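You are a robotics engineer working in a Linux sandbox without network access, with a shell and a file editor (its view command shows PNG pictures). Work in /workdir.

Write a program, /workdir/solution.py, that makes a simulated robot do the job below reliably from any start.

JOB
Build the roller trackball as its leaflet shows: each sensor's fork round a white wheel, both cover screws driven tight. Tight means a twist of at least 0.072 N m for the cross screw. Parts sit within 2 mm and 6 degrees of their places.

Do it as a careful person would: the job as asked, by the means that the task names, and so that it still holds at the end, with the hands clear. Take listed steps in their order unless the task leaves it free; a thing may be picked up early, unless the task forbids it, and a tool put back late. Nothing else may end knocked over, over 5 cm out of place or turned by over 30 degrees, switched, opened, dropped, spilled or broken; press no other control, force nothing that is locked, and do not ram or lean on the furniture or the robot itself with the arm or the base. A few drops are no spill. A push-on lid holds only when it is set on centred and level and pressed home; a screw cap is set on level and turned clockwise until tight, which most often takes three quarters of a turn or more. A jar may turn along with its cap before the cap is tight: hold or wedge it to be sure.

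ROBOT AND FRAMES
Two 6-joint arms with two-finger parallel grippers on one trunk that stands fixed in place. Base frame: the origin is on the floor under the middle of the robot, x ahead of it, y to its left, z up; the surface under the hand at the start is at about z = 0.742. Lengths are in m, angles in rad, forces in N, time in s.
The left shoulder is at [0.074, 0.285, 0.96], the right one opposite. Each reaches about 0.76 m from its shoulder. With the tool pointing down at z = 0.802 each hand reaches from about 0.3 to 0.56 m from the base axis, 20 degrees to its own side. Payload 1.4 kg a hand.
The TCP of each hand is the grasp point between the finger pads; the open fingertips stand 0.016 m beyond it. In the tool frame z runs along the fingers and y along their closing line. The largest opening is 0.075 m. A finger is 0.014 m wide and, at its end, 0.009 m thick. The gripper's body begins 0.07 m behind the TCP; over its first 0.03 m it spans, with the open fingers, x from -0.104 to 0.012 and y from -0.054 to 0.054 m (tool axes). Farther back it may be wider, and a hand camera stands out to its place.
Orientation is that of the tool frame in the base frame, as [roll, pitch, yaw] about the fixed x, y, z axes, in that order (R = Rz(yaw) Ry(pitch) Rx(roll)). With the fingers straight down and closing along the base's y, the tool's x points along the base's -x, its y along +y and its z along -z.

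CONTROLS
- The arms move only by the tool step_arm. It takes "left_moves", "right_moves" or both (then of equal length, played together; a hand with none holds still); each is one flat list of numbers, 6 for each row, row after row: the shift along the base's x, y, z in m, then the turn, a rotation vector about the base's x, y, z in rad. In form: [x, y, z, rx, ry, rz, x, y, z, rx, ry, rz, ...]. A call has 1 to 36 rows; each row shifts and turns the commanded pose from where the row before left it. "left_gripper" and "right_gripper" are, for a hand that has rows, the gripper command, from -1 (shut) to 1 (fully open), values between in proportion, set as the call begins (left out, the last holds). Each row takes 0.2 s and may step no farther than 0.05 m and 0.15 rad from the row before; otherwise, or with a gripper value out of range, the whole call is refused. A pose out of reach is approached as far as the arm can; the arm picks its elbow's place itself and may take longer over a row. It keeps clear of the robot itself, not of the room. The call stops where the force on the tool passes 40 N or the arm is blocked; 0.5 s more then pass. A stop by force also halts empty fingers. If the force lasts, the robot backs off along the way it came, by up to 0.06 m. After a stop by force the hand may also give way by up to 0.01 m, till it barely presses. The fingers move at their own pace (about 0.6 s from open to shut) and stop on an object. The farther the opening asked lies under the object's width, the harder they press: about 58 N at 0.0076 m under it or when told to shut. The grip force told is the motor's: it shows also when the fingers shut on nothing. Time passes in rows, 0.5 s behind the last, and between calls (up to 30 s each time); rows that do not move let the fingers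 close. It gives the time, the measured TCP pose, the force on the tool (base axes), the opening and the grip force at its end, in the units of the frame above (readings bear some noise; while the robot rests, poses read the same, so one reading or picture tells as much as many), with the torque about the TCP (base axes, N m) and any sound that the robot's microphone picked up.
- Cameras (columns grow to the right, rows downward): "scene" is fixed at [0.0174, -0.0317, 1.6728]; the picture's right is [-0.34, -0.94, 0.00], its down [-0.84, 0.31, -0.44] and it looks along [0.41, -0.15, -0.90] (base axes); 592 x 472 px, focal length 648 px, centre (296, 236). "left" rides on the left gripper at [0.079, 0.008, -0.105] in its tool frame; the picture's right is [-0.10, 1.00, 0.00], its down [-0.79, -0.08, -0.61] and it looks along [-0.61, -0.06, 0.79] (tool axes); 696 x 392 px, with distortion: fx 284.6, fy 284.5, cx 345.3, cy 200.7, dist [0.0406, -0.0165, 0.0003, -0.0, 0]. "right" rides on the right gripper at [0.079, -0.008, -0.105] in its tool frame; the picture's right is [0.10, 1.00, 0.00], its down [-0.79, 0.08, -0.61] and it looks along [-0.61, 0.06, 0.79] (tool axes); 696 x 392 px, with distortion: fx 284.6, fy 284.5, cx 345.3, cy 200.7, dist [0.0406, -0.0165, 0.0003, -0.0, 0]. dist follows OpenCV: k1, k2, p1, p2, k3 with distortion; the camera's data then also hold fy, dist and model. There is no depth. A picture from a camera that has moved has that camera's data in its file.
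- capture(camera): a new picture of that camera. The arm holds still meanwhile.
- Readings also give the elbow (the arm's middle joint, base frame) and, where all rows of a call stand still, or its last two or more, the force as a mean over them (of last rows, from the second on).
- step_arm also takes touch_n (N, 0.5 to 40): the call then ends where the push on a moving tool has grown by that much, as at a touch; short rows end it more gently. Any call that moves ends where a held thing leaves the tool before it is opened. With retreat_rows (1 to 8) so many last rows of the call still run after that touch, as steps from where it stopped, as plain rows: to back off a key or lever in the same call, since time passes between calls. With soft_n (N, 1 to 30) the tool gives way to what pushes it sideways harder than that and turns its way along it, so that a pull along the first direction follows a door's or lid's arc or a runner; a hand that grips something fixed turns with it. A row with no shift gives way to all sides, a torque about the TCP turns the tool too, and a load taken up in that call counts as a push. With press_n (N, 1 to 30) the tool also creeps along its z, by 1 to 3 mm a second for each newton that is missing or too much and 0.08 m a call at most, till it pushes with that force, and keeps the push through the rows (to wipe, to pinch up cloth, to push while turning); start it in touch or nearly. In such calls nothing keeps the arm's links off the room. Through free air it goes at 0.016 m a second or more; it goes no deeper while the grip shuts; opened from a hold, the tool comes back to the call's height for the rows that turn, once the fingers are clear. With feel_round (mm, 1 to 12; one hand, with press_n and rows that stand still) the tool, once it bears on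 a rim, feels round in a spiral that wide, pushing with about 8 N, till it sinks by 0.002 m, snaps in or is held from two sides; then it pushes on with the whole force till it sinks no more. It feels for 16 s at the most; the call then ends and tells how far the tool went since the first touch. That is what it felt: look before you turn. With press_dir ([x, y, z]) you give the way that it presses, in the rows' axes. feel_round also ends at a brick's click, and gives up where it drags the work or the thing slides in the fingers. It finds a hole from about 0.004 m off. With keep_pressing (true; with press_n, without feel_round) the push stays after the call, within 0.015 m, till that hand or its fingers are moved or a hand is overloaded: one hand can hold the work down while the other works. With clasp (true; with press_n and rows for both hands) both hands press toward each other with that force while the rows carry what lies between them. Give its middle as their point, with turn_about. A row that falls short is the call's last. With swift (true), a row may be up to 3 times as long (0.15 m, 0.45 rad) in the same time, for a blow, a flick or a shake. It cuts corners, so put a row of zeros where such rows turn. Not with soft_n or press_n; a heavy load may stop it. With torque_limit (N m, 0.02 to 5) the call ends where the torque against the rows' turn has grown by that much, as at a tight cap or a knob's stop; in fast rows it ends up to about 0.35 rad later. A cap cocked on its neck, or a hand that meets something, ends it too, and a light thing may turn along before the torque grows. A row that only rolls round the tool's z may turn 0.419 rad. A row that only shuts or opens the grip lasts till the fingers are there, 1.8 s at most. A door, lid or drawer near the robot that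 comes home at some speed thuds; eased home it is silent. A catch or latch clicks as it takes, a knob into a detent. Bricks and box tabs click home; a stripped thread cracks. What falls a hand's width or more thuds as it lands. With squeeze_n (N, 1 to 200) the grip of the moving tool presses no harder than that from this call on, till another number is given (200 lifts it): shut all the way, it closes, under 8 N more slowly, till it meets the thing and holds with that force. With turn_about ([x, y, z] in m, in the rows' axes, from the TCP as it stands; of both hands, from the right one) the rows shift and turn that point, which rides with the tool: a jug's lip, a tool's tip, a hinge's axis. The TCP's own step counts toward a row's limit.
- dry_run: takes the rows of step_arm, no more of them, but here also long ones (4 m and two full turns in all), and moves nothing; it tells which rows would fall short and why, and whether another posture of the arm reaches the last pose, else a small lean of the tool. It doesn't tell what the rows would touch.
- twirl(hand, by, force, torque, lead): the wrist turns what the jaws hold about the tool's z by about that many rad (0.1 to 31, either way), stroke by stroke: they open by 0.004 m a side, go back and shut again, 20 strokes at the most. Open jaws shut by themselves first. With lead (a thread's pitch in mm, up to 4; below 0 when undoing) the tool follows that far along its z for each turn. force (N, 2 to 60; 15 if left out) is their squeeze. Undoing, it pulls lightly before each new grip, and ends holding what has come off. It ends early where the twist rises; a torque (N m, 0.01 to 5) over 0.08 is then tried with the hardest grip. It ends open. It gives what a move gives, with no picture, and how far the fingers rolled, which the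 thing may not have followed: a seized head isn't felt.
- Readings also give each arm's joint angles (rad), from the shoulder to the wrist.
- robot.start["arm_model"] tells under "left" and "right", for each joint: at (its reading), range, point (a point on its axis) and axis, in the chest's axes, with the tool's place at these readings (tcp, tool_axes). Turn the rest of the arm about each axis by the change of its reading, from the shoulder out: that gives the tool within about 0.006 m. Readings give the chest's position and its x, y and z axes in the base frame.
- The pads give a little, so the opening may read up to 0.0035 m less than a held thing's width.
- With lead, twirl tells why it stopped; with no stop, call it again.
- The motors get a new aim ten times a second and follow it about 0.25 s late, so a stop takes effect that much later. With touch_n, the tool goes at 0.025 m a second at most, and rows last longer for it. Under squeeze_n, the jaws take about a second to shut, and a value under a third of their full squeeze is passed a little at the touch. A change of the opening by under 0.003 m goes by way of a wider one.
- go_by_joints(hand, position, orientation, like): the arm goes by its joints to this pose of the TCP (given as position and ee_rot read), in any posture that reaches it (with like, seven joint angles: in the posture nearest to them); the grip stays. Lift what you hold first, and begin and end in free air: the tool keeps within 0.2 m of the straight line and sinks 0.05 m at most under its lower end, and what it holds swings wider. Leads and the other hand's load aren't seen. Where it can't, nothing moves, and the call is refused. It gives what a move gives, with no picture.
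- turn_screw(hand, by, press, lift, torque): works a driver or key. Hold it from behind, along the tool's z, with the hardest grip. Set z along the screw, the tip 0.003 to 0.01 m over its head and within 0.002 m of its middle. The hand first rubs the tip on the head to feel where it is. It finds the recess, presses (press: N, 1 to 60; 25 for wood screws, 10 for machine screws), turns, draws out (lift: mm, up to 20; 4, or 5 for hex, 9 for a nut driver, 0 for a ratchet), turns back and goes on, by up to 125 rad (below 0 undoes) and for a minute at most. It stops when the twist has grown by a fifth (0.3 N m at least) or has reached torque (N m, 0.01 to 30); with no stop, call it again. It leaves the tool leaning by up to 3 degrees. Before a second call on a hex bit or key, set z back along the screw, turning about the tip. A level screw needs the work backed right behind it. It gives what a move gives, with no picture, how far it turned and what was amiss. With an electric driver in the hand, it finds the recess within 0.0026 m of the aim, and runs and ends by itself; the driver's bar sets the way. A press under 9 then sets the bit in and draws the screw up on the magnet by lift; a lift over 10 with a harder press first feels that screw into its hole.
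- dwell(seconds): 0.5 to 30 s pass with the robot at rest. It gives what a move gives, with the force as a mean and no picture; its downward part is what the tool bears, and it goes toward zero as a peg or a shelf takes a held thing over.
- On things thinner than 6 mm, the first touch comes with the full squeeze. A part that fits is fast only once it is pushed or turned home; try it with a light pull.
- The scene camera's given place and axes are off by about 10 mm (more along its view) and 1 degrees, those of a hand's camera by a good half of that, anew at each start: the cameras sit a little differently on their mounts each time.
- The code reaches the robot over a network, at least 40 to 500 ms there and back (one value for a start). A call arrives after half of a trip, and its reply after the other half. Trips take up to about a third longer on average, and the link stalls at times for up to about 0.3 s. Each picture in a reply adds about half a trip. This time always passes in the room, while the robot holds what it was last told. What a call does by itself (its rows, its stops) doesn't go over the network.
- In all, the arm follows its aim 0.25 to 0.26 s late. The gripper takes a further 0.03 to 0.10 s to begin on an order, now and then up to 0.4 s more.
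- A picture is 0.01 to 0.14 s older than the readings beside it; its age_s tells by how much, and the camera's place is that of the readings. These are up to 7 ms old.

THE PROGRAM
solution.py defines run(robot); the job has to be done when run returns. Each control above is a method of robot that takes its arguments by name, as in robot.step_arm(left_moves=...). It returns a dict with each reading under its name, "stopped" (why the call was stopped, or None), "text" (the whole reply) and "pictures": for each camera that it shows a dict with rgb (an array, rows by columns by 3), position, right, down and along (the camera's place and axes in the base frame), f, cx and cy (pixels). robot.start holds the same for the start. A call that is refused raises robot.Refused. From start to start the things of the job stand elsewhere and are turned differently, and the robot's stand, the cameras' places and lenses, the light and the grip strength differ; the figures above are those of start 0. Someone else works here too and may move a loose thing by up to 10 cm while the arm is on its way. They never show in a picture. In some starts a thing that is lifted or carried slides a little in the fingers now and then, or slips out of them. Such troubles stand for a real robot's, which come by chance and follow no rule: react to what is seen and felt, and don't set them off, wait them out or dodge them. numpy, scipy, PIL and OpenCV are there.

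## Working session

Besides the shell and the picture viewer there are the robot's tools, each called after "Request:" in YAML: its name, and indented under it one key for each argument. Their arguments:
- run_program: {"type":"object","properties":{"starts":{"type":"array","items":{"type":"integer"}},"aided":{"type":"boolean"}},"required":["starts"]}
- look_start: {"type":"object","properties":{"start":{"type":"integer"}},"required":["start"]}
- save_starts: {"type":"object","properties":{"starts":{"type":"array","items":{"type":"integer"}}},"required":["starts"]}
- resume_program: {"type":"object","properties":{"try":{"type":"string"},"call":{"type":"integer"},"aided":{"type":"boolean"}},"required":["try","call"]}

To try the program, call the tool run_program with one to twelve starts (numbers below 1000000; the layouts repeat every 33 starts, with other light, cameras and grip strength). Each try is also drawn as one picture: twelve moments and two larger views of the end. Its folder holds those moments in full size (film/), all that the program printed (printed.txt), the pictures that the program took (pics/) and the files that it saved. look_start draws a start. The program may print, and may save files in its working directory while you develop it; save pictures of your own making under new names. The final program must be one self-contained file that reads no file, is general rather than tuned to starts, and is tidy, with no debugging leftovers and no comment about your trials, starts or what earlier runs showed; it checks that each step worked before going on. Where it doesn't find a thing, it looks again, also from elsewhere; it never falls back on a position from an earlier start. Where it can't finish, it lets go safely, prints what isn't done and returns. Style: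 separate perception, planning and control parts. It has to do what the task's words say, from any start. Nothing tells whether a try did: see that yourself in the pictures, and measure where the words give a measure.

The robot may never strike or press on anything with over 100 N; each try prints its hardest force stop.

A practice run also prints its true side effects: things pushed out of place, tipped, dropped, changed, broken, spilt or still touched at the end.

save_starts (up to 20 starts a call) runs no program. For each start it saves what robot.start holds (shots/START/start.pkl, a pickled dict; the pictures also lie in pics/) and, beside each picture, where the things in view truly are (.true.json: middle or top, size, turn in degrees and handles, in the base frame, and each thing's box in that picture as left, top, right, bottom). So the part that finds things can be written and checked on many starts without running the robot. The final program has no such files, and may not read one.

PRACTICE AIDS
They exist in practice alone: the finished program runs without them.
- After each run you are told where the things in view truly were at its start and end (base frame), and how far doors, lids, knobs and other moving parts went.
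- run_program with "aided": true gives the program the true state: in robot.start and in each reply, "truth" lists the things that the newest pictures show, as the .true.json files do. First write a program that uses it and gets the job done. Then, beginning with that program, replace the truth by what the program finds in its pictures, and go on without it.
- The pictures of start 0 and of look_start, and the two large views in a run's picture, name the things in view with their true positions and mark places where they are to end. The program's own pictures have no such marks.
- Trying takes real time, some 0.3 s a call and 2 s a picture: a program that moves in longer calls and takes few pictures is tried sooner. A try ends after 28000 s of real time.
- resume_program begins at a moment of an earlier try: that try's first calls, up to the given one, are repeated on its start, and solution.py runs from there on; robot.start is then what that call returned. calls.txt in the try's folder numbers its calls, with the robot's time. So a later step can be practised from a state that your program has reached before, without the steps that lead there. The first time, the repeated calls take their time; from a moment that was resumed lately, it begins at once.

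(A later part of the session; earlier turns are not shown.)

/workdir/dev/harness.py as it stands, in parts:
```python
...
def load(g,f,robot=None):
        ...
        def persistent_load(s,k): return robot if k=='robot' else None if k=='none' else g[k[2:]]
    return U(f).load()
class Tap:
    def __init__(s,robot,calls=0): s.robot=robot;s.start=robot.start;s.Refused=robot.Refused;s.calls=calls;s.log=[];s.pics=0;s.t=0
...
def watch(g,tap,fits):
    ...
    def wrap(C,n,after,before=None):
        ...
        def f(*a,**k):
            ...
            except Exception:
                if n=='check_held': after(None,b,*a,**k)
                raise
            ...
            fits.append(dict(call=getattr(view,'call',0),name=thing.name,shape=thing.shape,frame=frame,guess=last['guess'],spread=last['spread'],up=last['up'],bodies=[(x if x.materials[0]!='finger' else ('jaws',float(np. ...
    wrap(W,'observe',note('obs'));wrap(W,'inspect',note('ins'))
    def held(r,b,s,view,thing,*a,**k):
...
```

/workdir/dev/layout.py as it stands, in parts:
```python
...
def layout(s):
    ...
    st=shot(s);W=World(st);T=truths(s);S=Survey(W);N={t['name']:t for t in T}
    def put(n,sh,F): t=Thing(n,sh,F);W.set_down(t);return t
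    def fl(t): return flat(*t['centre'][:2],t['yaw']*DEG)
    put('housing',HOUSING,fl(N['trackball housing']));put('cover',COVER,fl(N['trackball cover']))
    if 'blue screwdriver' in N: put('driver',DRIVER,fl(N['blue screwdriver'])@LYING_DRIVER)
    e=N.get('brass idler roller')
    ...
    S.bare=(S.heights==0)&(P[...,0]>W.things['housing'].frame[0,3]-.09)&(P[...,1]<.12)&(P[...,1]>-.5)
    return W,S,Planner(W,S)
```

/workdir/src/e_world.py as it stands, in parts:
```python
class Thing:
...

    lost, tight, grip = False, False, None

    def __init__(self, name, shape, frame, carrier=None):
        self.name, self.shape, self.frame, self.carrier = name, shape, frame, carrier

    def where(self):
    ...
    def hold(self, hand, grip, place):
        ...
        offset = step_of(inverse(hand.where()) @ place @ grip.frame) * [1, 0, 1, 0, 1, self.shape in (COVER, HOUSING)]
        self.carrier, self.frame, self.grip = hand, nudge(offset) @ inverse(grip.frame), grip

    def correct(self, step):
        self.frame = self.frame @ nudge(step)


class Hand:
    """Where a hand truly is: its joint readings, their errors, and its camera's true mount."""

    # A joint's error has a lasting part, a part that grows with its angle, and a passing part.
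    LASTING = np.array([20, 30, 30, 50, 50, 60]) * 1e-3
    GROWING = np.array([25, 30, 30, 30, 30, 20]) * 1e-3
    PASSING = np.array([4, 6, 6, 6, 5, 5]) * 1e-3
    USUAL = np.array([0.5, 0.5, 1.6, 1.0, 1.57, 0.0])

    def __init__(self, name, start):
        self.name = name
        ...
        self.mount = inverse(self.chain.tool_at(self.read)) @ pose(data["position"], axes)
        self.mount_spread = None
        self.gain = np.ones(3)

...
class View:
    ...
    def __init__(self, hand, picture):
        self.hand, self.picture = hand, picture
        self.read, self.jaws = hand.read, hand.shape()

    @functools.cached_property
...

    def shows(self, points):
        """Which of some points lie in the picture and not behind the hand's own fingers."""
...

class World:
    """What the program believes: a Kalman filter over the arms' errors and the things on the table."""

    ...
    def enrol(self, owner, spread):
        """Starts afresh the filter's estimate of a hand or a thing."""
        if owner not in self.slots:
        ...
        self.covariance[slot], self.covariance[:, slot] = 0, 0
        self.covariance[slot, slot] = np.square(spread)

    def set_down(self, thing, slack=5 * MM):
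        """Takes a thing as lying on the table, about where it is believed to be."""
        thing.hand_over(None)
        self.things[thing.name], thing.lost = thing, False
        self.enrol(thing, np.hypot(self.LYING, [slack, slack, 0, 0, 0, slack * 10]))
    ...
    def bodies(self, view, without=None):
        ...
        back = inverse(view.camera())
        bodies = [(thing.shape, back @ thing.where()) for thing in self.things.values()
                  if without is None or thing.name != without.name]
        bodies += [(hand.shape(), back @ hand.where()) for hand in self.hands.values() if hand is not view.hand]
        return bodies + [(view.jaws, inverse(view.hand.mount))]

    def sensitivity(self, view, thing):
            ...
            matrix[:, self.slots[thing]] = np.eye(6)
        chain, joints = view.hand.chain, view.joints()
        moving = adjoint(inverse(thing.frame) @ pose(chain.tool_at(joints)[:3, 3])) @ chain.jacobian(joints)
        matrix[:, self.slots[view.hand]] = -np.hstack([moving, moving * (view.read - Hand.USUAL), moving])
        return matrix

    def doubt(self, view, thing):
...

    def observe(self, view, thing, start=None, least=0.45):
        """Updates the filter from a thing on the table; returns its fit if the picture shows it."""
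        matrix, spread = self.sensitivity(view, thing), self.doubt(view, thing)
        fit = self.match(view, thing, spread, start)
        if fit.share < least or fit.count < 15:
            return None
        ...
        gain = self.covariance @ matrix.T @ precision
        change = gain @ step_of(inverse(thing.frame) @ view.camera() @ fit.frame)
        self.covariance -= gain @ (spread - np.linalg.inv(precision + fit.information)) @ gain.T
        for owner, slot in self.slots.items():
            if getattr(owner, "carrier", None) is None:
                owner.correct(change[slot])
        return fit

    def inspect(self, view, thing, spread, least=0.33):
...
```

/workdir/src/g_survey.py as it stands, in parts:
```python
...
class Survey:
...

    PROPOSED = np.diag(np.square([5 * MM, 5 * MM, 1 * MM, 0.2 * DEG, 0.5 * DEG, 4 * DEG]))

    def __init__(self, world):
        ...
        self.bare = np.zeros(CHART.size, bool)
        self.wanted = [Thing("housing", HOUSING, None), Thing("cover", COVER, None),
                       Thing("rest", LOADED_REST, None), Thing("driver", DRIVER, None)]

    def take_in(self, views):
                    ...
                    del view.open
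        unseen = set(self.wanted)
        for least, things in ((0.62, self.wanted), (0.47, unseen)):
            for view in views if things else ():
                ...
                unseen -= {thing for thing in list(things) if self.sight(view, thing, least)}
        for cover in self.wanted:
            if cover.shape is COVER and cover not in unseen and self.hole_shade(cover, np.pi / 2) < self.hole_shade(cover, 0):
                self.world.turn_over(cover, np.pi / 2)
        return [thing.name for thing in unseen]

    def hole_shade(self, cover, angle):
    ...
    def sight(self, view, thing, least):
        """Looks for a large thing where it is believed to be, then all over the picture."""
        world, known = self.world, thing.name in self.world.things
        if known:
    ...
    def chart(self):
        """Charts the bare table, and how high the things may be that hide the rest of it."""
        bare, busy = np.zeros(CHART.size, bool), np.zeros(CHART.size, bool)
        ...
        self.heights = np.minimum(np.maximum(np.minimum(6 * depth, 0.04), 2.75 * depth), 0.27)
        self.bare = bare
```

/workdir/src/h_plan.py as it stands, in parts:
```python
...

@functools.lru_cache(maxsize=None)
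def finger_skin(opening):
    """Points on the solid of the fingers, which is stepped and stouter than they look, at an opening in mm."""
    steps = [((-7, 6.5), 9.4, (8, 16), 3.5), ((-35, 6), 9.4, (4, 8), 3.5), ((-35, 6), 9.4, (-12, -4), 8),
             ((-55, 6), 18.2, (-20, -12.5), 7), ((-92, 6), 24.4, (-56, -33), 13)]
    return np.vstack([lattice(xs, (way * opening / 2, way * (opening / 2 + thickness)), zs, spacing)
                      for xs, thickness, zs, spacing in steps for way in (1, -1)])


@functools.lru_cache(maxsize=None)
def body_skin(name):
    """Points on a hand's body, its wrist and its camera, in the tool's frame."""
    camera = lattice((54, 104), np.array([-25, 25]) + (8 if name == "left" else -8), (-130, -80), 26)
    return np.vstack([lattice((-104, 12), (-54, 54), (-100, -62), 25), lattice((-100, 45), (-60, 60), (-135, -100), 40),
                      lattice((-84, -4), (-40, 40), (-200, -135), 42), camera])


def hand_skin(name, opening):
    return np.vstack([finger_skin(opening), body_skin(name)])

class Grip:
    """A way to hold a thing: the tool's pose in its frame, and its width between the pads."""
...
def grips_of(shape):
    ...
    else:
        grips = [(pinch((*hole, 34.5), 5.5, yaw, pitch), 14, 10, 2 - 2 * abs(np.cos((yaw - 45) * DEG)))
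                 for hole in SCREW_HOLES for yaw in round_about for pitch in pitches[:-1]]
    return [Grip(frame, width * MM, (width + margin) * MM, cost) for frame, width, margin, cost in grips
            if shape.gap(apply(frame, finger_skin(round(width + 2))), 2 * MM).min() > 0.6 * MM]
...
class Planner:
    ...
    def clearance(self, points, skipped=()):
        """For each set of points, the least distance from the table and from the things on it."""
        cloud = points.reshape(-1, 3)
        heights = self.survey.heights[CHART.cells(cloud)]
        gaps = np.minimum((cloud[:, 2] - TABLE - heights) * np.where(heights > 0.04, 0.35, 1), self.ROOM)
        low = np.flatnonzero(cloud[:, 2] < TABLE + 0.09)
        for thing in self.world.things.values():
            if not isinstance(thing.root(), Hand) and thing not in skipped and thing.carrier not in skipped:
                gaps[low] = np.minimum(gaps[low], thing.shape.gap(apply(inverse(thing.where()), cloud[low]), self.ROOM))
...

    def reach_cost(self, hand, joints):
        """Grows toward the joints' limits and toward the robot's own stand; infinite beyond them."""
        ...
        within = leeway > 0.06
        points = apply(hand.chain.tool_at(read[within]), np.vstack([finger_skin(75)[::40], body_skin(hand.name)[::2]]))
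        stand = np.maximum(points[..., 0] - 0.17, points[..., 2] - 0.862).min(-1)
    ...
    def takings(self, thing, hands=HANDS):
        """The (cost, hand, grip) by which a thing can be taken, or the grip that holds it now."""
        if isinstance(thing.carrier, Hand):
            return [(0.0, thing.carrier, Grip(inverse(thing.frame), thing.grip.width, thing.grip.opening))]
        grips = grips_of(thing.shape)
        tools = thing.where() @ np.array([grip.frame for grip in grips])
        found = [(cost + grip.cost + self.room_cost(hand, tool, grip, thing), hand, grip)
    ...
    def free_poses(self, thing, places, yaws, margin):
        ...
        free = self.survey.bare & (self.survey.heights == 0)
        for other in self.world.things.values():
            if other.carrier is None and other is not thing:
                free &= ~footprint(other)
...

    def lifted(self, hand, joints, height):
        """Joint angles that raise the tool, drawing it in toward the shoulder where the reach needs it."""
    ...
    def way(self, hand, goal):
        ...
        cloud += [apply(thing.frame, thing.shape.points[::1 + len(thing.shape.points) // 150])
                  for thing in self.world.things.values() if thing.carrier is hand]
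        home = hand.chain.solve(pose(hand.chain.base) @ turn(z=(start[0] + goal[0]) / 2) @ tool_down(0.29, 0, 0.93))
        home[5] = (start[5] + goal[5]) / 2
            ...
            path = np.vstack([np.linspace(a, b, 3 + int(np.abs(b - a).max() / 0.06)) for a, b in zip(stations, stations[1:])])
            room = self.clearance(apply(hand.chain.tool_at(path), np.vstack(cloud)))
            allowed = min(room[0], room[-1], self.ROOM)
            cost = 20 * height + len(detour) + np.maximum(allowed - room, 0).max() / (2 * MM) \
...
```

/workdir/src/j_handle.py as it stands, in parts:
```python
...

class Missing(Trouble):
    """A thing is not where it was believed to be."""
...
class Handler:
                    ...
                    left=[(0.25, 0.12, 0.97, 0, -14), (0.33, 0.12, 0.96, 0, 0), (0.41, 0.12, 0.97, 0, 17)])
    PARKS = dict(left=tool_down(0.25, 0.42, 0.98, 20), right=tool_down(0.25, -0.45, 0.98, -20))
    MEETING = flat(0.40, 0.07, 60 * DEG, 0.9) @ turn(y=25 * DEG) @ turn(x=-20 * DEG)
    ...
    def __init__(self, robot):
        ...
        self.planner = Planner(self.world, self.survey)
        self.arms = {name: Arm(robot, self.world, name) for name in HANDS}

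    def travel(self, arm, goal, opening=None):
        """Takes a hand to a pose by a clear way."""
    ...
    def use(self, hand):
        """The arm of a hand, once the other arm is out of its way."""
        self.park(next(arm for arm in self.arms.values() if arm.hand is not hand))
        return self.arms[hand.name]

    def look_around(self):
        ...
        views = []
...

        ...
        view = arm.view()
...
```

View /workdir/tmp/v.png

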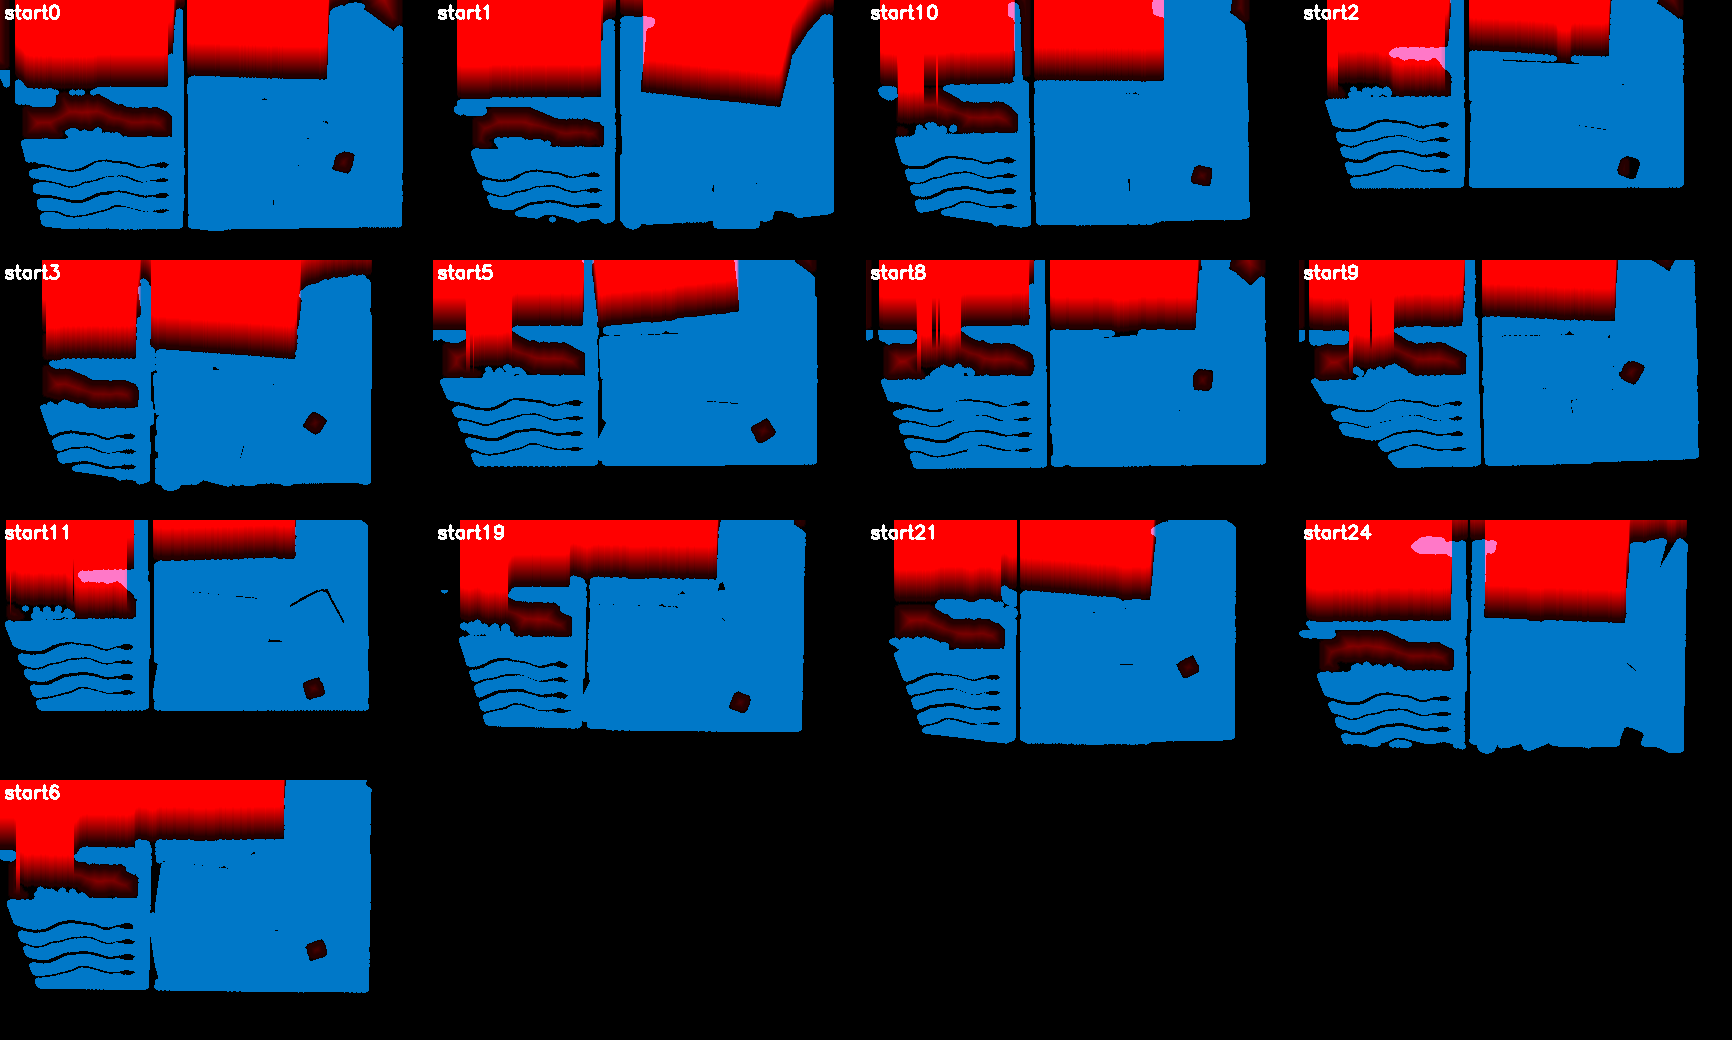

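```bash
cd /workdir && cp -r src tmp/src_037 && cat > tmp/e1.py <<'E'
import sys;sys.path.insert(0,'/workdir/dev')
from ed import *
# ---------------- world
f='e_world.py'
sub(f,'''    lost, tight, grip = False, False, None

    def __init__(self, name, shape, frame, carrier=None):
        self.name, self.shape, self.frame, self.carrier = name, shape, frame, carrier
''','''    seat, tight, grip = None, False, None

    def __init__(self, name, shape, frame=None, carrier=None):
        self.name, self.shape, self.carrier = name, shape, carrier
        self.lost, self.frame = frame is None, np.eye(4) if frame is None else frame
''')
sub(f,"self.carrier, self.frame, self.grip = hand, nudge(offset) @ inverse(grip.frame), grip","self.carrier, self.frame, self.grip, self.seat = hand, nudge(offset) @ inverse(grip.frame), grip, None")
sub(f,'''    USUAL = np.array([0.5, 0.5, 1.6, 1.0, 1.57, 0.0])
''','''    USUAL = np.array([0.5, 0.5, 1.6, 1.0, 1.57, 0.0])
    lost = False
''')
sub(f,'''        self.mount_spread = None
        self.gain''','''        self.mount_spread, self.first_picture = None, Picture(data)
        self.gain''')
sub(f,'''    def correct(self, step):
        self.errors += step
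''','''    def correct(self, step):
        self.errors += step

    def sensitivity(self, read, frame):
        """How a frame that moves with the hand changes, in its own axes, with each of the errors."""
        joints = self.true_of(read)
        moving = adjoint(inverse(frame) @ pose(self.chain.tool_at(joints)[:3, 3])) @ self.chain.jacobian(joints)
        return np.hstack([moving, moving * (read - self.USUAL), moving])
''')
sub(f,'''        self.read, self.jaws = hand.read, hand.shape()
''','''        self.read, self.jaws, self.seen = hand.read, hand.shape(), set()
''')
between(f,'    def shows(self, points):','class World','''    def takes_in(self, points):
        """Which of some rows of points, in the camera's frame, lie in the picture and not behind the hand's own fingers."""
        pixels = self.picture.project(points).astype(np.float32)
        return (cv2.remap(self.open, pixels, None, cv2.INTER_NEAREST) > 0) & (points[..., 2] > 0.02)

    def shows(self, points):
        return self.takes_in(apply(inverse(self.camera()), points)[None])[0]


''')
sub(f,"a Kalman filter over the arms' errors and the things on the table.","a Kalman filter over the arms' errors and the things on the table and in the hands.")
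sub(f,'''        """Starts afresh the filter's estimate of a hand or a thing."""''','''        """Starts afresh the filter's estimate of a hand or a thing, from deviations or a covariance."""''')
sub(f,'''        self.covariance[slot, slot] = np.square(spread)

''','''        self.covariance[np.ix_(slot, slot)] = spread if np.ndim(spread) == 2 else np.diag(np.square(spread))

    def present(self):
        """The things whose places are known."""
        return [thing for thing in self.things.values() if not thing.lost and not thing.root().lost]

    def other(self, hand):
        return next(other for other in self.hands.values() if other is not hand)

''')
sub(f,'''for thing in self.things.values()
                  if without is None or thing.name != without.name]
        bodies += [(hand.shape(), back @ hand.where()) for hand in self.hands.values() if hand is not view.hand]
        return bodies + [(view.jaws, inverse(view.hand.mount))]''','''for thing in self.present() if without is None or thing.name != without.name]
        other = self.other(view.hand)
        return bodies + [(other.shape(), back @ other.where()), (view.jaws, inverse(view.hand.mount))]''')
between(f,'        chain, joints = view.hand.chain, view.joints()','        return matrix\n','''        if isinstance(thing.carrier, Hand):
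            matrix[:, self.slots[thing.carrier]] = thing.carrier.sensitivity(thing.carrier.read, thing.where())
        matrix[:, self.slots[view.hand]] -= view.hand.sensitivity(view.read, thing.where())
''')
sub(f,'''least=0.45):
        """Updates the filter from a thing on the table; returns its fit if the picture shows it."""''','''least=0.45, plenty=np.inf):
        """Updates the filter from a thing if the picture shows the least share of its edges, or plenty of them."""''')
sub(f,"if fit.share < least or fit.count < 15:","if fit.share < (least if fit.count < plenty else 0.25) or fit.count < 15:")
sub(f,"step_of(inverse(thing.frame) @ view.camera() @ fit.frame)","step_of(inverse(thing.where()) @ view.camera() @ fit.frame)")
sub(f,'''            if getattr(owner, "carrier", None) is None:
                owner.correct(change[slot])
        return fit
''','''            if not isinstance(getattr(owner, "carrier", None), Thing):
                owner.correct(change[slot])
        view.seen.add(thing)
        return fit

    def cross_check(self, view, thing):
        """Finds, from the side, how far a held thing is from the camera of the hand that holds it."""
        guess, doubt = inverse(view.camera()) @ thing.where(), self.doubt(view, thing)
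        sight = unit((inverse(thing.frame) @ thing.carrier.mount)[:3, 3])
        depths = (0, -2, 2, -4, 4) if sight @ doubt[:3, :3] @ sight > MM ** 2 else (0,)
        fit = max((self.match(view, thing, doubt, guess @ pose(sight * depth * MM)) for depth in depths), key=lambda fit: fit.count)
        return self.observe(view, thing, fit.frame, 0.33)
''')
# ---------------- survey
f='g_survey.py'
sub(f,'''        self.wanted = [Thing("housing", HOUSING, None), Thing("cover", COVER, None),
                       Thing("rest", LOADED_REST, None), Thing("driver", DRIVER, None)]
''','''        self.wall = -0.44

    def landmarks(self):
        """The large things that lie on the table, or should."""
        return [thing for thing in self.world.things.values() if thing.carrier is None and thing.shape in self.LARGE]
''')
sub(f,'''    PROPOSED = ''','''    LARGE = (HOUSING, CLOSED, COVER, REST, LOADED_REST, DRIVER)
    PROPOSED = ''')
sub(f,'''        unseen = set(self.wanted)
        for least, things in ((0.62, self.wanted), (0.47, unseen)):''','''        unseen = set(self.landmarks())
        for least, things in ((0.62, self.landmarks()), (0.47, unseen)):''')
sub(f,'''        for cover in self.wanted:
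            if cover.shape is COVER and cover not in unseen and self.hole_shade(cover, np.pi / 2) < self.hole_shade(cover, 0):
                self.world.turn_over(cover, np.pi / 2)
        return [thing.name for thing in unseen]
''','''        for thing in set(self.landmarks()) - unseen:
            thing.lost = False
            if thing.shape is COVER and self.hole_shade(thing, np.pi / 2) < self.hole_shade(thing, 0):
                self.world.turn_over(thing, np.pi / 2)
''')
sub(f,"self.world, thing.name in self.world.things","self.world, thing in self.world.slots")
sub(f,"        for thing in self.world.things.values():\n            bare |=","        for thing in [thing for thing in self.world.present() if thing.carrier is None]:\n            bare |=")
sub(f,'''        self.bare = bare
''','''        middle = bare[slice(*CHART.cells([(0.3, 0), (0.5, 0)])[0])]
        self.bare, self.wall = bare, CHART.places((0, np.median(middle.argmax(1))))[1]
''')
sub(f,"Charts the bare table, and how high the things may be that hide the rest of it.","Charts the bare table, how high the things may be that hide the rest of it, and the wall at its right end.")
sub('e_world.py',"        self.things[thing.name], thing.lost = thing, False","        thing.lost = False")
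# ---------------- plan
f='h_plan.py'
between(f,'@functools.lru_cache(maxsize=None)\ndef body_skin','class Grip','''@functools.lru_cache(maxsize=None)
def body_skins(name):
    """Points on a hand's body, its wrist and its camera, in the tool's frame."""
    return [lattice((-104, 12), (-54, 54), (-100, -62), 25), lattice((-100, 45), (-60, 60), (-135, -100), 40),
            lattice((-84, -4), (-40, 40), (-200, -135), 42), lattice((-94, 6), (-50, 50), (-270, -200), 75),
            lattice((54, 104), np.array([-25, 25]) + (8 if name == "left" else -8), (-130, -80), 26)]


def hand_skin(name, opening):
    return np.vstack([finger_skin(opening), *body_skins(name)])


@functools.lru_cache(maxsize=None)
def hand_solid(name, opening):
    return Shape([(points / MM, "finger") for points in (finger_skin(opening), *body_skins(name))], 100)


''')
sub(f,"body_skin(hand.name)[::2]","np.vstack(body_skins(hand.name))[::2]")
between(f,"        grips = [(pinch((*hole, 34.5)","    return [Grip(","""        grips = [(spot(0, 0, 0, side) @ pinch((53.15, along, 16), 6, yaw, pitch), 5.7, 8, abs(along) / 10)
                 for side in range(0, 360, 90) for along in (-8, 0, 8) for yaw in (90, 270) for pitch in pitches[:-1]]
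        grips += [(pinch((*hole, 34.5), 5.5, yaw, pitch), 14, 10, 1) for hole in SCREW_HOLES for yaw in (45, 225) for pitch in pitches[:-1]]
""")
sub(f,'''from the table and from the things on it."""''','''from the table, the things on it and the wall."""''')
sub(f,"np.where(heights > 0.04, 0.35, 1), self.ROOM)","np.where(heights > 0.04, 0.35, 1), np.minimum(cloud[:, 1] - self.survey.wall, self.ROOM))")
sub(f,"        for thing in self.world.things.values():\n            if not isinstance(thing.root(), Hand) and","        for thing in self.world.present():\n            if not isinstance(thing.root(), Hand) and")
sub(f,'''    def reach_cost(self''','''    def distance_from(self, hand, points):
        """For each set of points, how far it keeps from a hand and what that holds, beyond a margin."""
        bodies = [(hand_solid(hand.name, round(hand.opening / MM)), hand.where())]
        bodies += [(thing.shape, thing.where()) for thing in self.world.present() if thing.carrier is hand]
        gaps = np.min([shape.gap(apply(inverse(frame), points.reshape(-1, 3)), 2 * self.ROOM) for shape, frame in bodies], 0)
        return gaps.reshape(points.shape[:-1]).min(-1) - self.ROOM

    def reach_cost(self''')
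sub(f,"        for other in self.world.things.values():\n            if other.carrier is None and other is not thing:","        for other in self.world.present():\n            if other.carrier is None and other is not thing:")
sub(f,'''    def lifted(self''','''    def side_views(self, thing, tip, drop):
        """Poses, the best first, from which the free hand sees the tip of a held thing and the housing under it."""
        holder, hand, housing = thing.carrier, self.world.other(thing.carrier), self.world.things["housing"]
        target = apply(holder.where(), tip)
        marks = apply(thing.where(), thing.shape.points)
        marks = marks[np.linalg.norm(marks - target, axis=1) < 0.06]
        marks = marks[::1 + len(marks) // 60]
        eyes = np.array([target + rotation((0, 0, bearing * DEG)) @ rotation((0, -rise * DEG, 0)) @ [distance, 0, 0]
                         for bearing in range(0, 360, 20) for rise in (27, 36, 46, 56) for distance in (0.16, 0.19, 0.225, 0.27)])
        across = np.linalg.norm(np.cross(unit(eyes - target), unit(apply(holder.where(), holder.mount[:3, 3]) - target)), axis=1)
        clear = np.array([np.mean(holder.shape().cast(eye, unit(points - eye))[0] > np.linalg.norm(points - eye, axis=1))
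                          for points in [apply(inverse(holder.where()), marks)] for eye in apply(inverse(holder.where()), eyes)])
        blur = np.linalg.norm(eyes - target, axis=1) / 0.04 / np.maximum(across * clear, 0.01)
        turns = np.array([(turn(z=yaw * DEG) @ turn(x=tilt * DEG) @ tool_down(0, 0, 0, 0, pitch) @ hand.mount)[:3, :3]
                          for yaw in range(0, 360, 20) for pitch in (-15, 5, 25) for tilt in (-25, 0, 25)])
        aims = np.einsum("tij,ei->etj", turns, unit(target - eyes))
        eye, way = np.nonzero((aims[..., 2] > 0.72) & (blur[:, None] < 25))
        cameras = np.tile(np.eye(4), (len(eye), 1, 1))
        cameras[:, :3, :3], cameras[:, :3, 3] = turns[way], eyes[eye]
        tools, view = cameras @ inverse(hand.mount), View(hand, hand.first_picture)
        costs = blur[eye] + self.reach_cost(hand, hand.chain.solve(tools))
        for points, weight in ((marks, 20), (apply(housing.where(), housing.shape.points[::40]), 6)):
            costs += weight * (1 - view.takes_in((points - eyes[eye, None]) @ turns[way]).mean(1))
        own_side = (apply(tools, hand.chain.wrist[None])[:, 0] - apply(holder.where(), holder.chain.wrist))[:, 1] / hand.chain.base[1]
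        costs[own_side < 0.25] = np.inf
        for tool in tools[np.argsort(costs)[:min(1500, np.sum(costs < 30))]]:
            cloud = apply(tool, hand_skin(hand.name, 75))
            if min(self.distance_from(holder, np.vstack([cloud, cloud + drop * UP])), self.clearance(cloud)) > 0.9 * self.ROOM:
                yield tool

    def lifted(self''')
sub(f,'''            room = self.clearance(apply(hand.chain.tool_at(path), np.vstack(cloud)))
''','''            swept = apply(hand.chain.tool_at(path), np.vstack(cloud))
            room = np.minimum(self.clearance(swept), self.distance_from(self.world.other(hand), swept))
''')
sub(f,"for thing in self.world.things.values() if thing.carrier is hand]\n        home","for thing in self.world.present() if thing.carrier is hand]\n        home")
E
python tmp/e1.py && cat > tmp/e2.py <<'E'
import sys;sys.path.insert(0,'/workdir/dev')
from ed import *
f='j_handle.py'
sub(f,"right=tool_down(0.25, -0.45, 0.98, -20))","right=tool_down(0.26, -0.34, 0.98))")
sub(f,'''        self.arms = {name: Arm(robot, self.world, name) for name in HANDS}
''','''        self.arms = {name: Arm(robot, self.world, name) for name in HANDS}
        self.surveys = 0
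''')
sub(f,"self.park(next(arm for arm in self.arms.values() if arm.hand is not hand))","self.park(self.arms[self.world.other(hand).name])")
between(f,'    def look_around(self):','    def pass_over','''    def look_around(self):
        """Surveys the table with both hand cameras, from other places each time."""
        views, (aside, swivel) = [], [(0, 0), (0.04, 20), (0.02, -20)][self.surveys % 3]
        self.surveys += 1
        for name, outlooks in self.OUTLOOKS.items():
            arm = self.use(self.world.hands[name])
            for x, y, z, yaw, pitch in outlooks:
                goal = arm.chain.tool_at(arm.hand.true_of(arm.chain.solve(tool_down(x, y + aside, z, yaw + swivel, pitch))))
                self.travel(arm, goal, None if arm.held() else 0.075)
                views.append(arm.view())
        self.survey.take_in(views)

    def look(self, arm, wanted=None):
        """Takes a picture and learns from the large things that it shows, and last from a wanted thing on the table."""
        view = arm.view()
        self.world.age(view)
        for thing in self.survey.landmarks():
            if thing is not wanted and not thing.lost and view.shows(apply(thing.where(), thing.shape.points)).mean() > 0.45:
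                self.world.observe(view, thing, least=0.53)
        if wanted:
            self.world.observe(view, wanted, least=0.4, plenty=200)
        return view

    def locate(self, arm, thing, insist=True):
        """Looks at a thing that lies on the table or on another thing; a glinting screw is placed by what bears it."""
        view = self.look(arm, thing.root())
        if thing.root() not in view.seen and insist:
            raise Missing(thing.root())
        if thing.carrier and thing.shape is not SCREW and not self.world.inspect(view, thing, self.IN_SEAT) and insist:
            raise Missing(thing)

    def check_held(self, view, thing, fresh=False):
        """Measures how a thing sits in the jaws, and returns whether it shows; once that is known, only a clear slip counts."""
        pivot, believed = inverse(thing.frame) @ spot(0, 0, 11), inverse(view.camera()) @ thing.where()
        firm, loose = (adjoint(pivot) @ np.diag(spread ** 2) @ adjoint(pivot).T
                       for spread in (self.IN_JAWS, self.COCKED if thing.shape is SCREW else self.SLIPPED))
        if thing.shape is SCREW:
            fit = max((self.world.match(view, thing, loose, believed @ pivot @ turn(x=sideways * DEG, y=forward * DEG) @ inverse(pivot))
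                       for sideways in (0, -6, 6, -12, 12, -18, 18) for forward in (0, -10, 10)), key=lambda fit: fit.count)
        else:
            near, far = self.world.match(view, thing, firm), self.world.match(view, thing, loose)
            fit = far if far.count > 1.35 * near.count and far.share > 0.5 else near
        fit = fit if fit.share > 0.3 else Fit(believed)
        step = step_of(inverse(believed) @ fit.frame)
        if fresh or step @ fit.information @ step > 80:
            # A single camera tells poorly how far away a small thing is.
            depth = np.r_[unit(inverse(fit.frame)[:3, 3]) * 2 * MM, 0, 0, 0]
            thing.correct(step)
            self.world.enrol(thing, np.linalg.inv(np.linalg.inv(loose) + fit.information / 4) + np.outer(depth, depth))
        return fit.share > 0

    def take(self, hand, thing, grip, lift=Planner.HOVER):
        """Picks a thing up, and checks that it is in the hand."""
        if thing.carrier is hand:
            return
        arm, carrier = self.use(hand), thing.carrier
        if carrier is None:
            self.world.loosen(thing, [1 * MM, 1 * MM, 0, 0, 0, 0.5 * DEG])
        self.travel(arm, shift(z=Planner.HOVER) @ thing.where() @ grip.frame, grip.opening)
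        self.locate(arm, thing)
        arm.slide(shift(z=14 * MM) @ thing.where() @ grip.frame, thing.where() @ grip.frame)
        self.locate(arm, thing, insist=False)
        arm.trim(thing.where() @ grip.frame, np.array([0, 0, 11 * MM]), 20 * MM, 0.35 * MM if thing.shape is SCREW else 0.6 * MM)
        if not arm.grasp(grip):
            arm.rise(Planner.HOVER)
            grip.cost += 2
            raise Missing(thing)
        if carrier:
            self.world.loosen(thing.root(), [1 * MM, 1 * MM, 0, 0, 0, 0.5 * DEG])
        start = hand.where()
        thing.hold(hand, grip, thing.where())
        self.world.enrol(thing, self.IN_JAWS)
        arm.slide(shift(z=8 * MM) @ start, shift(z=lift) @ start)
        if thing.shape is not SCREW and not self.check_held(arm.view(), thing, fresh=True):
            arm.slide(shift(z=6 * MM) @ start, start, pace=3 * MM)
            self.release(arm, thing, carrier)
            grip.cost += 4
            raise Trouble(f"the {thing.name} did not sit in the hand as expected")

    def release(self, arm, thing, carrier):
        """Opens the jaws and lifts the hand off a thing."""
        arm.set_jaws(thing.grip.opening)
        if carrier is None:
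            thing.frame, thing.carrier = levelled(thing.where(), LYING_DRIVER if thing.shape is DRIVER else np.eye(4)), None
            self.world.set_down(thing, 2 * MM)
        else:
            thing.hand_over(carrier)
        arm.slide(shift(z=14 * MM) @ arm.hand.where(), shift(z=Planner.HOVER) @ arm.hand.where())

    def lay_down(self, thing, place, lift=Planner.HOVER):
        """Sets a held thing down on the table, and looks where it has come to lie."""
        arm = self.use(thing.carrier)
        self.travel(arm, shift(z=lift) @ place @ inverse(thing.frame))
        self.check_held(self.look(arm), thing)
        goal = place @ inverse(thing.frame)
        arm.slide(shift(z=4 * MM) @ goal)
        arm.slide(shift(z=-1 * MM) @ goal, pace=1.5 * MM, push=1.0)
        self.release(arm, thing, None)
        self.locate(arm, thing)

    def watchers(self, arm, tip, drop):
        """An arm that holds a thing over the housing, and the other arm if that can be brought to watch from the side."""
        helper = self.arms[self.world.other(arm.hand).name]
        for tool in itertools.islice(self.planner.side_views(arm.held(), tip, drop), 0, 12, 3):
            try:
                stations = self.planner.way(helper.hand, helper.chain.solve(tool))
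            except Trouble:
                continue
            helper.swing(stations, 0.075)
            return [arm, helper]
        return [arm]

    def watch_housing(self, arms):
        """Pictures of the housing from some arms; one of them has to show it."""
        housing = self.things["housing"]
        views = [self.look(arm, housing) for arm in arms]
        if not any(housing in view.seen for view in views):
            raise Missing(housing)
        return views

    def align(self, arms, fresh):
        """Measures where the thing that the first of some arms holds is over the housing."""
        thing, (own, *others) = arms[0].held(), self.watch_housing(arms)
        if fresh or thing.shape is not SCREW:
            self.check_held(own, thing, fresh)
        for view in others:
            self.world.cross_check(view, thing)

    def insert(self, thing, seat, rim, hover, lean):
        """Lowers a held part from a height into its seat in the housing; past the seat's rim it leans to its back."""
        arm, housing = self.use(thing.carrier), self.things["housing"]
        size, depth = np.ptp(thing.shape.corners, axis=0)[:2].max() / 2, min(rim + 0.5 * MM, 4.5 * MM)
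        lean = lean * (housing.where() @ seat)[:3, 1]

        def goal(height, aside=0.0):
            return pose(height * UP + aside) @ housing.where() @ seat @ inverse(thing.frame)

        def tip():
            return apply(thing.frame, [0, 0, thing.shape.corners[:, 2].min()])

        def above_seat():
            return (inverse(housing.where() @ seat) @ thing.where())[2, 3]

        self.travel(arm, goal(hover))
        arms = self.watchers(arm, tip(), hover)
        for attempt in range(7):
            self.align(arms, fresh=True)
            aside = spiral(attempt, 0.55 * MM) - 0.2 * lean
            arm.slide(goal(rim + 8 * MM), arm.poised(goal(rim, aside), 3.5 * MM))
            self.align(arms, fresh=False)
            arm.trim(goal(rim, aside), tip(), size, 0.35 * MM, landing=True)
            arm.land(goal(rim, aside), tip(), depth, 1.0)
            self.world.loosen(housing, [0.7 * MM, 0.7 * MM, 0, 0, 0, 0.5 * DEG])
            if above_seat() < max(rim - 0.45 * depth, 2.3 * MM):
                leaning = pose(lean) @ arm.hand.where()
                arm.slide(*[leaning][:lean.any()], shift(z=-above_seat() - 1 * MM) @ leaning, pace=2 * MM, push=4.0)
                if above_seat() < max(0.25 * rim, 2 * MM):
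                    self.release(arm, thing, housing)
                    thing.frame = thing.seat = seat
                    return self.check_seats(arms, [thing])
            arm.rise(hover - above_seat())
        raise Trouble(f"the {thing.name} does not go into its seat")

    def check_seats(self, arms, parts):
        """Looks whether some parts sit in their seats."""
        views = self.watch_housing(arms)
        for part in parts:
            looks = [(self.world.match(view, part, self.IN_SEAT / 2), self.world.match(view, part, self.IN_SEAT * 3), view) for view in views]
            near, far, view = max(looks, key=lambda look: look[1].count)
            frame = inverse(part.carrier.where()) @ view.camera() @ far.frame
            if far.count > 1.35 * near.count and far.share > 0.5 and not is_seated(part, frame):
                part.frame, part.seat = frame, None
                raise Trouble(f"the {part.name} is not in its seat")
            if max(look[0].share for look in looks) < 0.33 and part.shape is not SCREW:
                raise Missing(part)

''')
sub(f,'''class Missing(Trouble):''','''def is_seated(part, frame):
    """Whether a pose in the housing's frame is, near enough, that of a part's seat."""
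    return np.linalg.norm(apply(frame, part.shape.corners) - apply(part.seat, part.shape.corners), axis=1).max() < 3 * MM


class Missing(Trouble):''')
sub(f,"        taker = next(arm for arm in self.arms.values() if arm is not giver)\n","        taker = self.arms[self.world.other(giver.hand).name]\n")
between(f,'''        arm, housing = self.arm, self.screw.carrier
''','''            arm.trim(self.goal(-0.5''','''        arm, handler = self.arm, self.handler
        handler.travel(arm, self.goal(0.02))
        arms = handler.watchers(arm, self.tip(), 0.02)
        handler.align(arms, fresh=True)
        arm.slide(arm.poised(self.goal(0), 4 * MM))
        handler.align(arms, fresh=False)
        handler.use(arm.hand)
        for stroke in range(40):
            if stroke:
                handler.check_held(handler.look(arm, self.screw.carrier) if self.misses else arm.view(), self.driver)
''')
f='k_job.py'
between(f,'    # For each kind','    def find_small','''    # For each kind of part: the heights over its seat at which it meets the rim and from which it comes, and its lean.
    ENTRIES = {ENCODER: (3.2, 30, 0), IDLER: (3.2, 30, 0), SENSOR: (10.4, 35, 2), BALL: (1.5, 45, 0), COVER: (3.2, 55, 0),
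               SCREW: (10.8, 40, 0)}
    SEATS = {ENCODER: ENCODER_SEATS, IDLER: [IDLER_SEAT], SENSOR: SENSOR_SEATS, BALL: [BALL_SEAT], COVER: [COVER_SEAT],
             SCREW: SCREW_SEATS}
    HOUSING_LIFT = 0.02

    def __init__(self, robot):
        super().__init__(robot)
        for name, shape in (("housing", HOUSING), ("cover", COVER), ("rest", LOADED_REST), ("screwdriver", DRIVER),
                            ("ball", BALL), ("sensor 1", SENSOR), ("sensor 2", SENSOR)):
            self.things[name] = Thing(name, shape)
        self.driver_place = self.driver_grip = None

    def steps(self):
        return [("find the parts", self.find_parts),
                ("place the housing", self.place_housing),
                ("fit the encoder rollers", lambda: self.fit_all(ENCODER)),
                ("fit the idler roller", lambda: self.fit_all(ENCODER, IDLER)),
                ("fit the sensors", self.fit_sensors),
                ("set the ball in", lambda: self.fit_all(BALL)),
                ("put the cover on", self.close),
                ("put the screws in", lambda: self.fit_all(SCREW)),
                ("drive the screws tight", self.drive_screws),
                ("put the screwdriver back", self.return_driver),
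                ("take the hands clear", self.withdraw)]

    def attempt(self, name, step):
        """Runs a step, again after each trouble; returns whether it was done."""
        for count in range(6):
            try:
                if count:
                    self.recover()
                step()
                return True
            except Trouble as trouble:
                print(f"{name}: {trouble}")
        return False

    def recover(self):
        """Brings the hands into free air, and finds again what is no longer where it was."""
        for arm in 2 * list(self.arms.values()):
            self.regain(arm)
        self.find_parts()

    def of_kind(self, shape):
        return [thing for thing in self.things.values() if thing.shape is shape]

    def lost(self):
        return [thing for thing in self.things.values() if thing.lost]

    def find_parts(self):
        """Finds the things whose places are not known."""
        if not self.lost():
            return
        self.look_around()
        for rest in self.of_kind(LOADED_REST) if not self.things["rest"].lost else ():
            rest.shape = REST
            for name, shape, frame in zip(("encoder roller 1", "encoder roller 2", "idler roller", "screw 1", "screw 2"),
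                                          (ENCODER, ENCODER, IDLER, SCREW, SCREW), ROLLER_RESTS + SCREW_RESTS):
                self.things[name] = Thing(name, shape, frame, rest)
        if not any(thing.lost for thing in self.survey.landmarks()):
            self.survey.chart()
            self.find_small(BALL, self.survey.blobs(RED, 0.03, (1100, 3200)))
            self.find_small(SENSOR, self.survey.blobs(GREEN, 0.022, (50, 800)))
            self.survey.chart()
        if self.lost():
            raise Trouble("cannot find the " + " and the ".join(thing.name for thing in self.lost()))

''')
between(f,'    def find_small','    def drive_screws','''    def find_small(self, shape, places):
        """Takes a close look at some places until the lost things of a kind are found."""
        for place in places[:7]:
            thing = next((thing for thing in self.lost() if thing.shape is shape), None)
            if thing is None:
                return
            if any(np.linalg.norm((known.where()[:3, 3] - place)[:2]) < 15 * MM for known in self.world.present()):
                continue
            try:
                hand, tool = self.planner.vantage(place)
            except Trouble:
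                continue
            arm = self.use(hand)
            self.travel(arm, tool, 0.075)
            view = self.look(arm)
            fit = self.survey.identify(view, shape, place, [shift(z=0.03 * (shape is BALL))])
            if fit.share > 0.55:
                frame = view.camera() @ fit.frame
                thing.carrier, thing.seat, thing.frame = None, None, pose(frame[:3, 3]) if shape is BALL else levelled(frame)
                self.world.set_down(thing)
                self.world.observe(view, thing)

    def place_housing(self):
        """Turns and shifts the housing, where that brings its seats within easier reach."""
        housing = self.things["housing"]
        groups = [(self.of_kind(shape), self.SEATS[shape]) for shape in (ENCODER, IDLER, SENSOR)]
        for _ in range(3):
            poses, costs = self.planner.stations(housing, groups)
            cost, hand, grip, index = self.planner.transfer(housing, poses, costs)
            if cost + 5 > costs[0] and housing.carrier is None:
                return
            self.take(self.feasible((cost, hand), housing)[1], housing, grip, self.HOUSING_LIFT)
            self.lay_down(housing, poses[index], self.HOUSING_LIFT)
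            if costs[index] < costs.min() + 5:
                return

    def fit_all(self, *shapes):
        for shape in shapes:
            while any(part.seat is None for part in self.of_kind(shape)):
                self.fit_one_of(shape)

    def fit_one_of(self, shape):
        """Brings one of the loose parts of a kind to one of the empty seats."""
        housing, kind = self.things["housing"], self.of_kind(shape)
        parts = [part for part in kind if part.seat is None]
        seats = [seat for seat in self.SEATS[shape] if not any(
            part.seat is not None and np.allclose(part.seat[:3, 3], seat[:3, 3]) for part in kind)]
        rim, hover, lean = np.array(self.ENTRIES[shape]) * MM
        turns = np.array(symmetries_of(shape))

        def plan(part, seat):
            return self.planner.transfer(part, housing.where() @ seat @ turns, lift=hover)

        costs = np.array([[min(plan(part, seat)[0], 30) for seat in seats] for part in parts])
        order = min(itertools.permutations(range(len(seats))), key=lambda order: costs[range(len(parts)), order].sum())
        first = min(range(len(parts)), key=lambda k: (not isinstance(parts[k].carrier, Hand), costs[k, order[k]]))
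        part, seat = parts[first], seats[order[first]]
        if shape is SENSOR and costs[first, order[first]] > 9:
            self.regrip(part, housing.where() @ seat)
        _, hand, grip, _ = self.feasible(plan(part, seat), part)
        self.take(hand, part, grip)
        self.insert(part, seat @ turns[self.feasible(plan(part, seat), part)[3]], rim, hover, lean)

    def fit_sensors(self):
        """Fits the sensors, and looks over all that the ball and the cover will hide."""
        self.fit_all(ENCODER, IDLER, SENSOR)
        housing = self.things["housing"]
        hand, tool = self.planner.vantage(apply(housing.where(), 0.04 * UP))
        arm = self.use(hand)
        self.travel(arm, tool, 0.075)
        self.check_seats([arm], [part for part in self.things.values() if part.carrier is housing])

    def close(self):
        """Puts the cover on; from then on the housing and all that is in it count as one thing."""
        self.fit_all(COVER)
        housing = self.things["housing"]
        for part in [part for part in self.things.values() if part.carrier is housing]:
            del self.things[part.name]
        housing.shape = CLOSED

''')
sub(f,'self.things["driver"]','self.things["screwdriver"]',2)
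sub('j_handle.py','handler.things["driver"]','handler.things["screwdriver"]')
sub(f,'self.named("screw")','self.of_kind(SCREW)')
between(f,'    def nearest_hand','    @staticmethod','')
sub(f,'''        if part.carrier is not hand:
            self.take(hand, part, grip)
''','''        self.take(hand, part, grip)
''')
E
python tmp/e2.py && cat > tmp/e3.py <<'E'
import sys;sys.path.insert(0,'/workdir/dev')
from ed import *
f='/workdir/dev/harness.py'
sub(f,'''    return U(f).load()
''','''    job=U(f).load()
    if hasattr(job,'survey') and not hasattr(job,'surveys'):   # a checkpoint from before run 038
        st=pickle.load(open('/workdir/shots/0/start.pkl','rb'));job.surveys=1;S=job.survey;C=g['CHART']
        for n,h in job.world.hands.items(): h.first_picture=g['Picture'](st['pictures'][n])
        S.wall=C.places((0,np.median(S.bare[slice(*C.cells([(0.3,0),(0.5,0)])[0])].argmax(1))))[1]
        if 'driver' in job.things: job.things['screwdriver']=job.things.pop('driver');job.things['screwdriver'].name='screwdriver'
        for t in job.things.values():
            t.lost=getattr(t,'lost',False)
            if t.carrier is job.things.get('housing'): t.seat=t.frame
    return job
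''')
sub(f,"    wrap(W,'observe',note('obs'))","""    def side(r,b,s,view,thing):
        d=g['step_of'](g['inverse'](b[1])@g['inverse'](s.things['housing'].where())@thing.where())
        say(f"  #{view.call} SIDE {thing.name} {'ok' if r else 'FAIL'} in tool {six(g['step_of'](b[2]@thing.frame@g['inverse'](b[0])@g['inverse'](b[2])))} vs housing {six(d)}")
    wrap(W,'cross_check',side,lambda s,view,thing:(thing.frame,g['inverse'](s.things['housing'].where())@thing.where(),g['spot'](0,0,-11)))
    def seats(r,b,s,arms,parts):
        n=2*len(arms)*len(parts);say('  seats '+' '.join(p.name for p in parts)+': '+' | '.join(f'{x.share:.2f} n{x.count:.0f}' for x in recent[-n:]))
    wrap(H,'check_seats',seats)
    wrap(W,'observe',note('obs'))""")
sub(f,"if n=='check_held': after","if n in('check_held','check_seats'): after")
f='/workdir/dev/layout.py'
sub(f,"t=Thing(n,sh,F);W.set_down(t);return t","t=W.things[n]=Thing(n,sh,F);W.set_down(t);return t")
sub(f,"put('driver',","put('screwdriver',")
sub(f,"    return W,S,","    S.wall=-.5\n    return W,S,")
E
python tmp/e3.py; cat > tmp/t51.py <<'E'
# offline test of housing grips, side views and ways on surveyed beliefs
import sys;sys.path.insert(0,'/workdir/dev')
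from lib import *
import lib,harness,glob,time
g=vars(lib)
def put(hand,tool,opening=.075): hand.read=hand.read_of(hand.chain.solve(tool));hand.opening=opening
print(len(grips_of(HOUSING)),'housing grips')
for run in sys.argv[1:]:
    job=harness.load(g,open(glob.glob(f'/workdir/runs/{run}/ck_1_*.pkl')[0],'rb'));P=job.planner;T=job.things;H=T['housing'];W=job.world
    for n,h in W.hands.items(): put(h,job.PARKS[n])
    groups=[(job.of_kind(s),job.SEATS[s]) for s in (ENCODER,IDLER,SENSOR)]
    poses,costs=P.stations(H,groups);c,h,gr,k=P.transfer(H,poses,costs)
    print(run,f'wall {P.survey.wall:.2f} stay {costs[0]:.0f} best {costs.min():.1f} move {c:.1f}',h and (h.name,gr.width,poses[k][:2,3],yaw_of(poses[k])/DEG))
    if c+5<costs[0]: H.frame=poses[k]
    out=''
    for sh in (ENCODER,IDLER,SENSOR,BALL,COVER,SCREW):
        rim,hover,lean=np.array(job.ENTRIES[sh])*MM
        for p,seat in zip(job.of_kind(sh),job.SEATS[sh]):
            S=np.array(symmetries_of(sh));c,h,gr,k=P.transfer(p,H.where()@seat@S,lift=hover)
            if h is None: out+=' |none'
            else:
                put(h,shift(z=hover)@H.where()@seat@S[k]@gr.frame,gr.width);p.carrier,p.frame,p.grip=h,inverse(gr.frame),gr
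                t0=time.time();tip=apply(p.frame,[0,0,sh.corners[:,2].min()]);o=W.other(h);res='NO VIEW'
                for i,tool in enumerate(itertools.islice(P.side_views(p,tip,hover),0,12,3)):
                    try: st=P.way(o,o.chain.solve(tool))
                    except Trouble: continue
                    tg=apply(h.where(),tip);e=(tool@o.mount)[:3,3]-tg;own=(h.where()@h.mount)[:3,3]-tg
                    res=f'{i}w{len(st)} d{np.linalg.norm(e)/MM:.0f} a{np.arccos(unit(e)@unit(own))/DEG:.0f}'
                    put(o,tool)
                    for a in (h,o):
                        try: P.way(a,a.chain.solve(job.PARKS[a.name]))
                        except Trouble: res+=' NOBACK'+a.name
                    break
                out+=f' |{h.name[0]} {res} {time.time()-t0:.0f}s'
                for n,h in W.hands.items(): put(h,job.PARKS[n])
            p.carrier,p.frame=H,seat
    print('   ',out,flush=True)
E
OMP_NUM_THREADS=1 timeout 560 python tmp/t51.py 036_start0 036_start1 036_start3 036_start8 037_start11
```

```text
82 housing grips
036_start0 wall -0.59 stay 34 best 22.4 move 23.2 ('right', 0.0057, array([ 0.33, -0.14]), np.float64(24.82764719971791))
     |r 0w1 d270 a67 4s |l 0w1 d270 a95 3s |r 0w3 d270 a116 4s |r 0w4 d225 a42 3s |none |r 0w1 d270 a78 3s |r 0w1 d225 a84 1s |r 0w1 d270 a45 2s |r 0w3 d270 a85 2s
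036_start1 wall -0.58 stay 75 best 22.5 move 26.4 ('right', 0.0057, array([ 0.29, -0.12]), np.float64(-71.4760201129743))
     |l 0w1 d270 a94 2s |l 0w1 d270 a76 3s |none |r 0w1 d270 a48 2s |r 0w3 d225 a49 2s |r 0w3 d270 a63 2s |r 0w3 d270 a78 2s |r 0w1 d225 a41 2s |r 0w3 d270 a90 1s
036_start3 wall -0.49 stay 50 best 24.1 move 24.4 ('left', 0.0057, array([ 0.27, -0.02]), np.float64(-134.86190081782829))
     |l 0w1 d270 a105 3s |r 0w3 d270 a82 3s |l 0w1 d270 a96 2s |r 0w3 d270 a95 3s |l 0w1 d270 a52 2s |r 0w1 d270 a84 2s |r 0w3 d270 a82 2s |r 0w1 d225 a54 1s |r 0w1 d270 a91 2s
036_start8 wall -0.58 stay 30 best 22.7 move 23.0 ('left', 0.0057, array([ 0.35, -0.1 ]), np.float64(21.105759106202687))
     |r 0w1 d270 a70 3s |r 0w3 d225 a47 2s |r 0w1 d270 a88 3s |r 0w1 d225 a42 2s |r 0w1 d225 a48 4s |r 0w1 d270 a95 2s |r 0w1 d225 a65 1s |r 0w1 d225 a44 1s |r 0w1 d270 a89 2s
037_start11 wall -0.49 stay 100 best 88.0 move 88.4 ('right', 0.0057, array([ 0.53, -0.33]), np.float64(28.659579205751914))
     |r 0w1 d270 a70 1s |r NO VIEW 1s |r 0w1 d270 a75 1s |r 0w1 d270 a82 1s |r 0w1 d270 a60 1s |r 0w1 d270 a88 1s |r NO VIEW 1s |r NO VIEW 1s |r 0w1 d225 a85 1s
```

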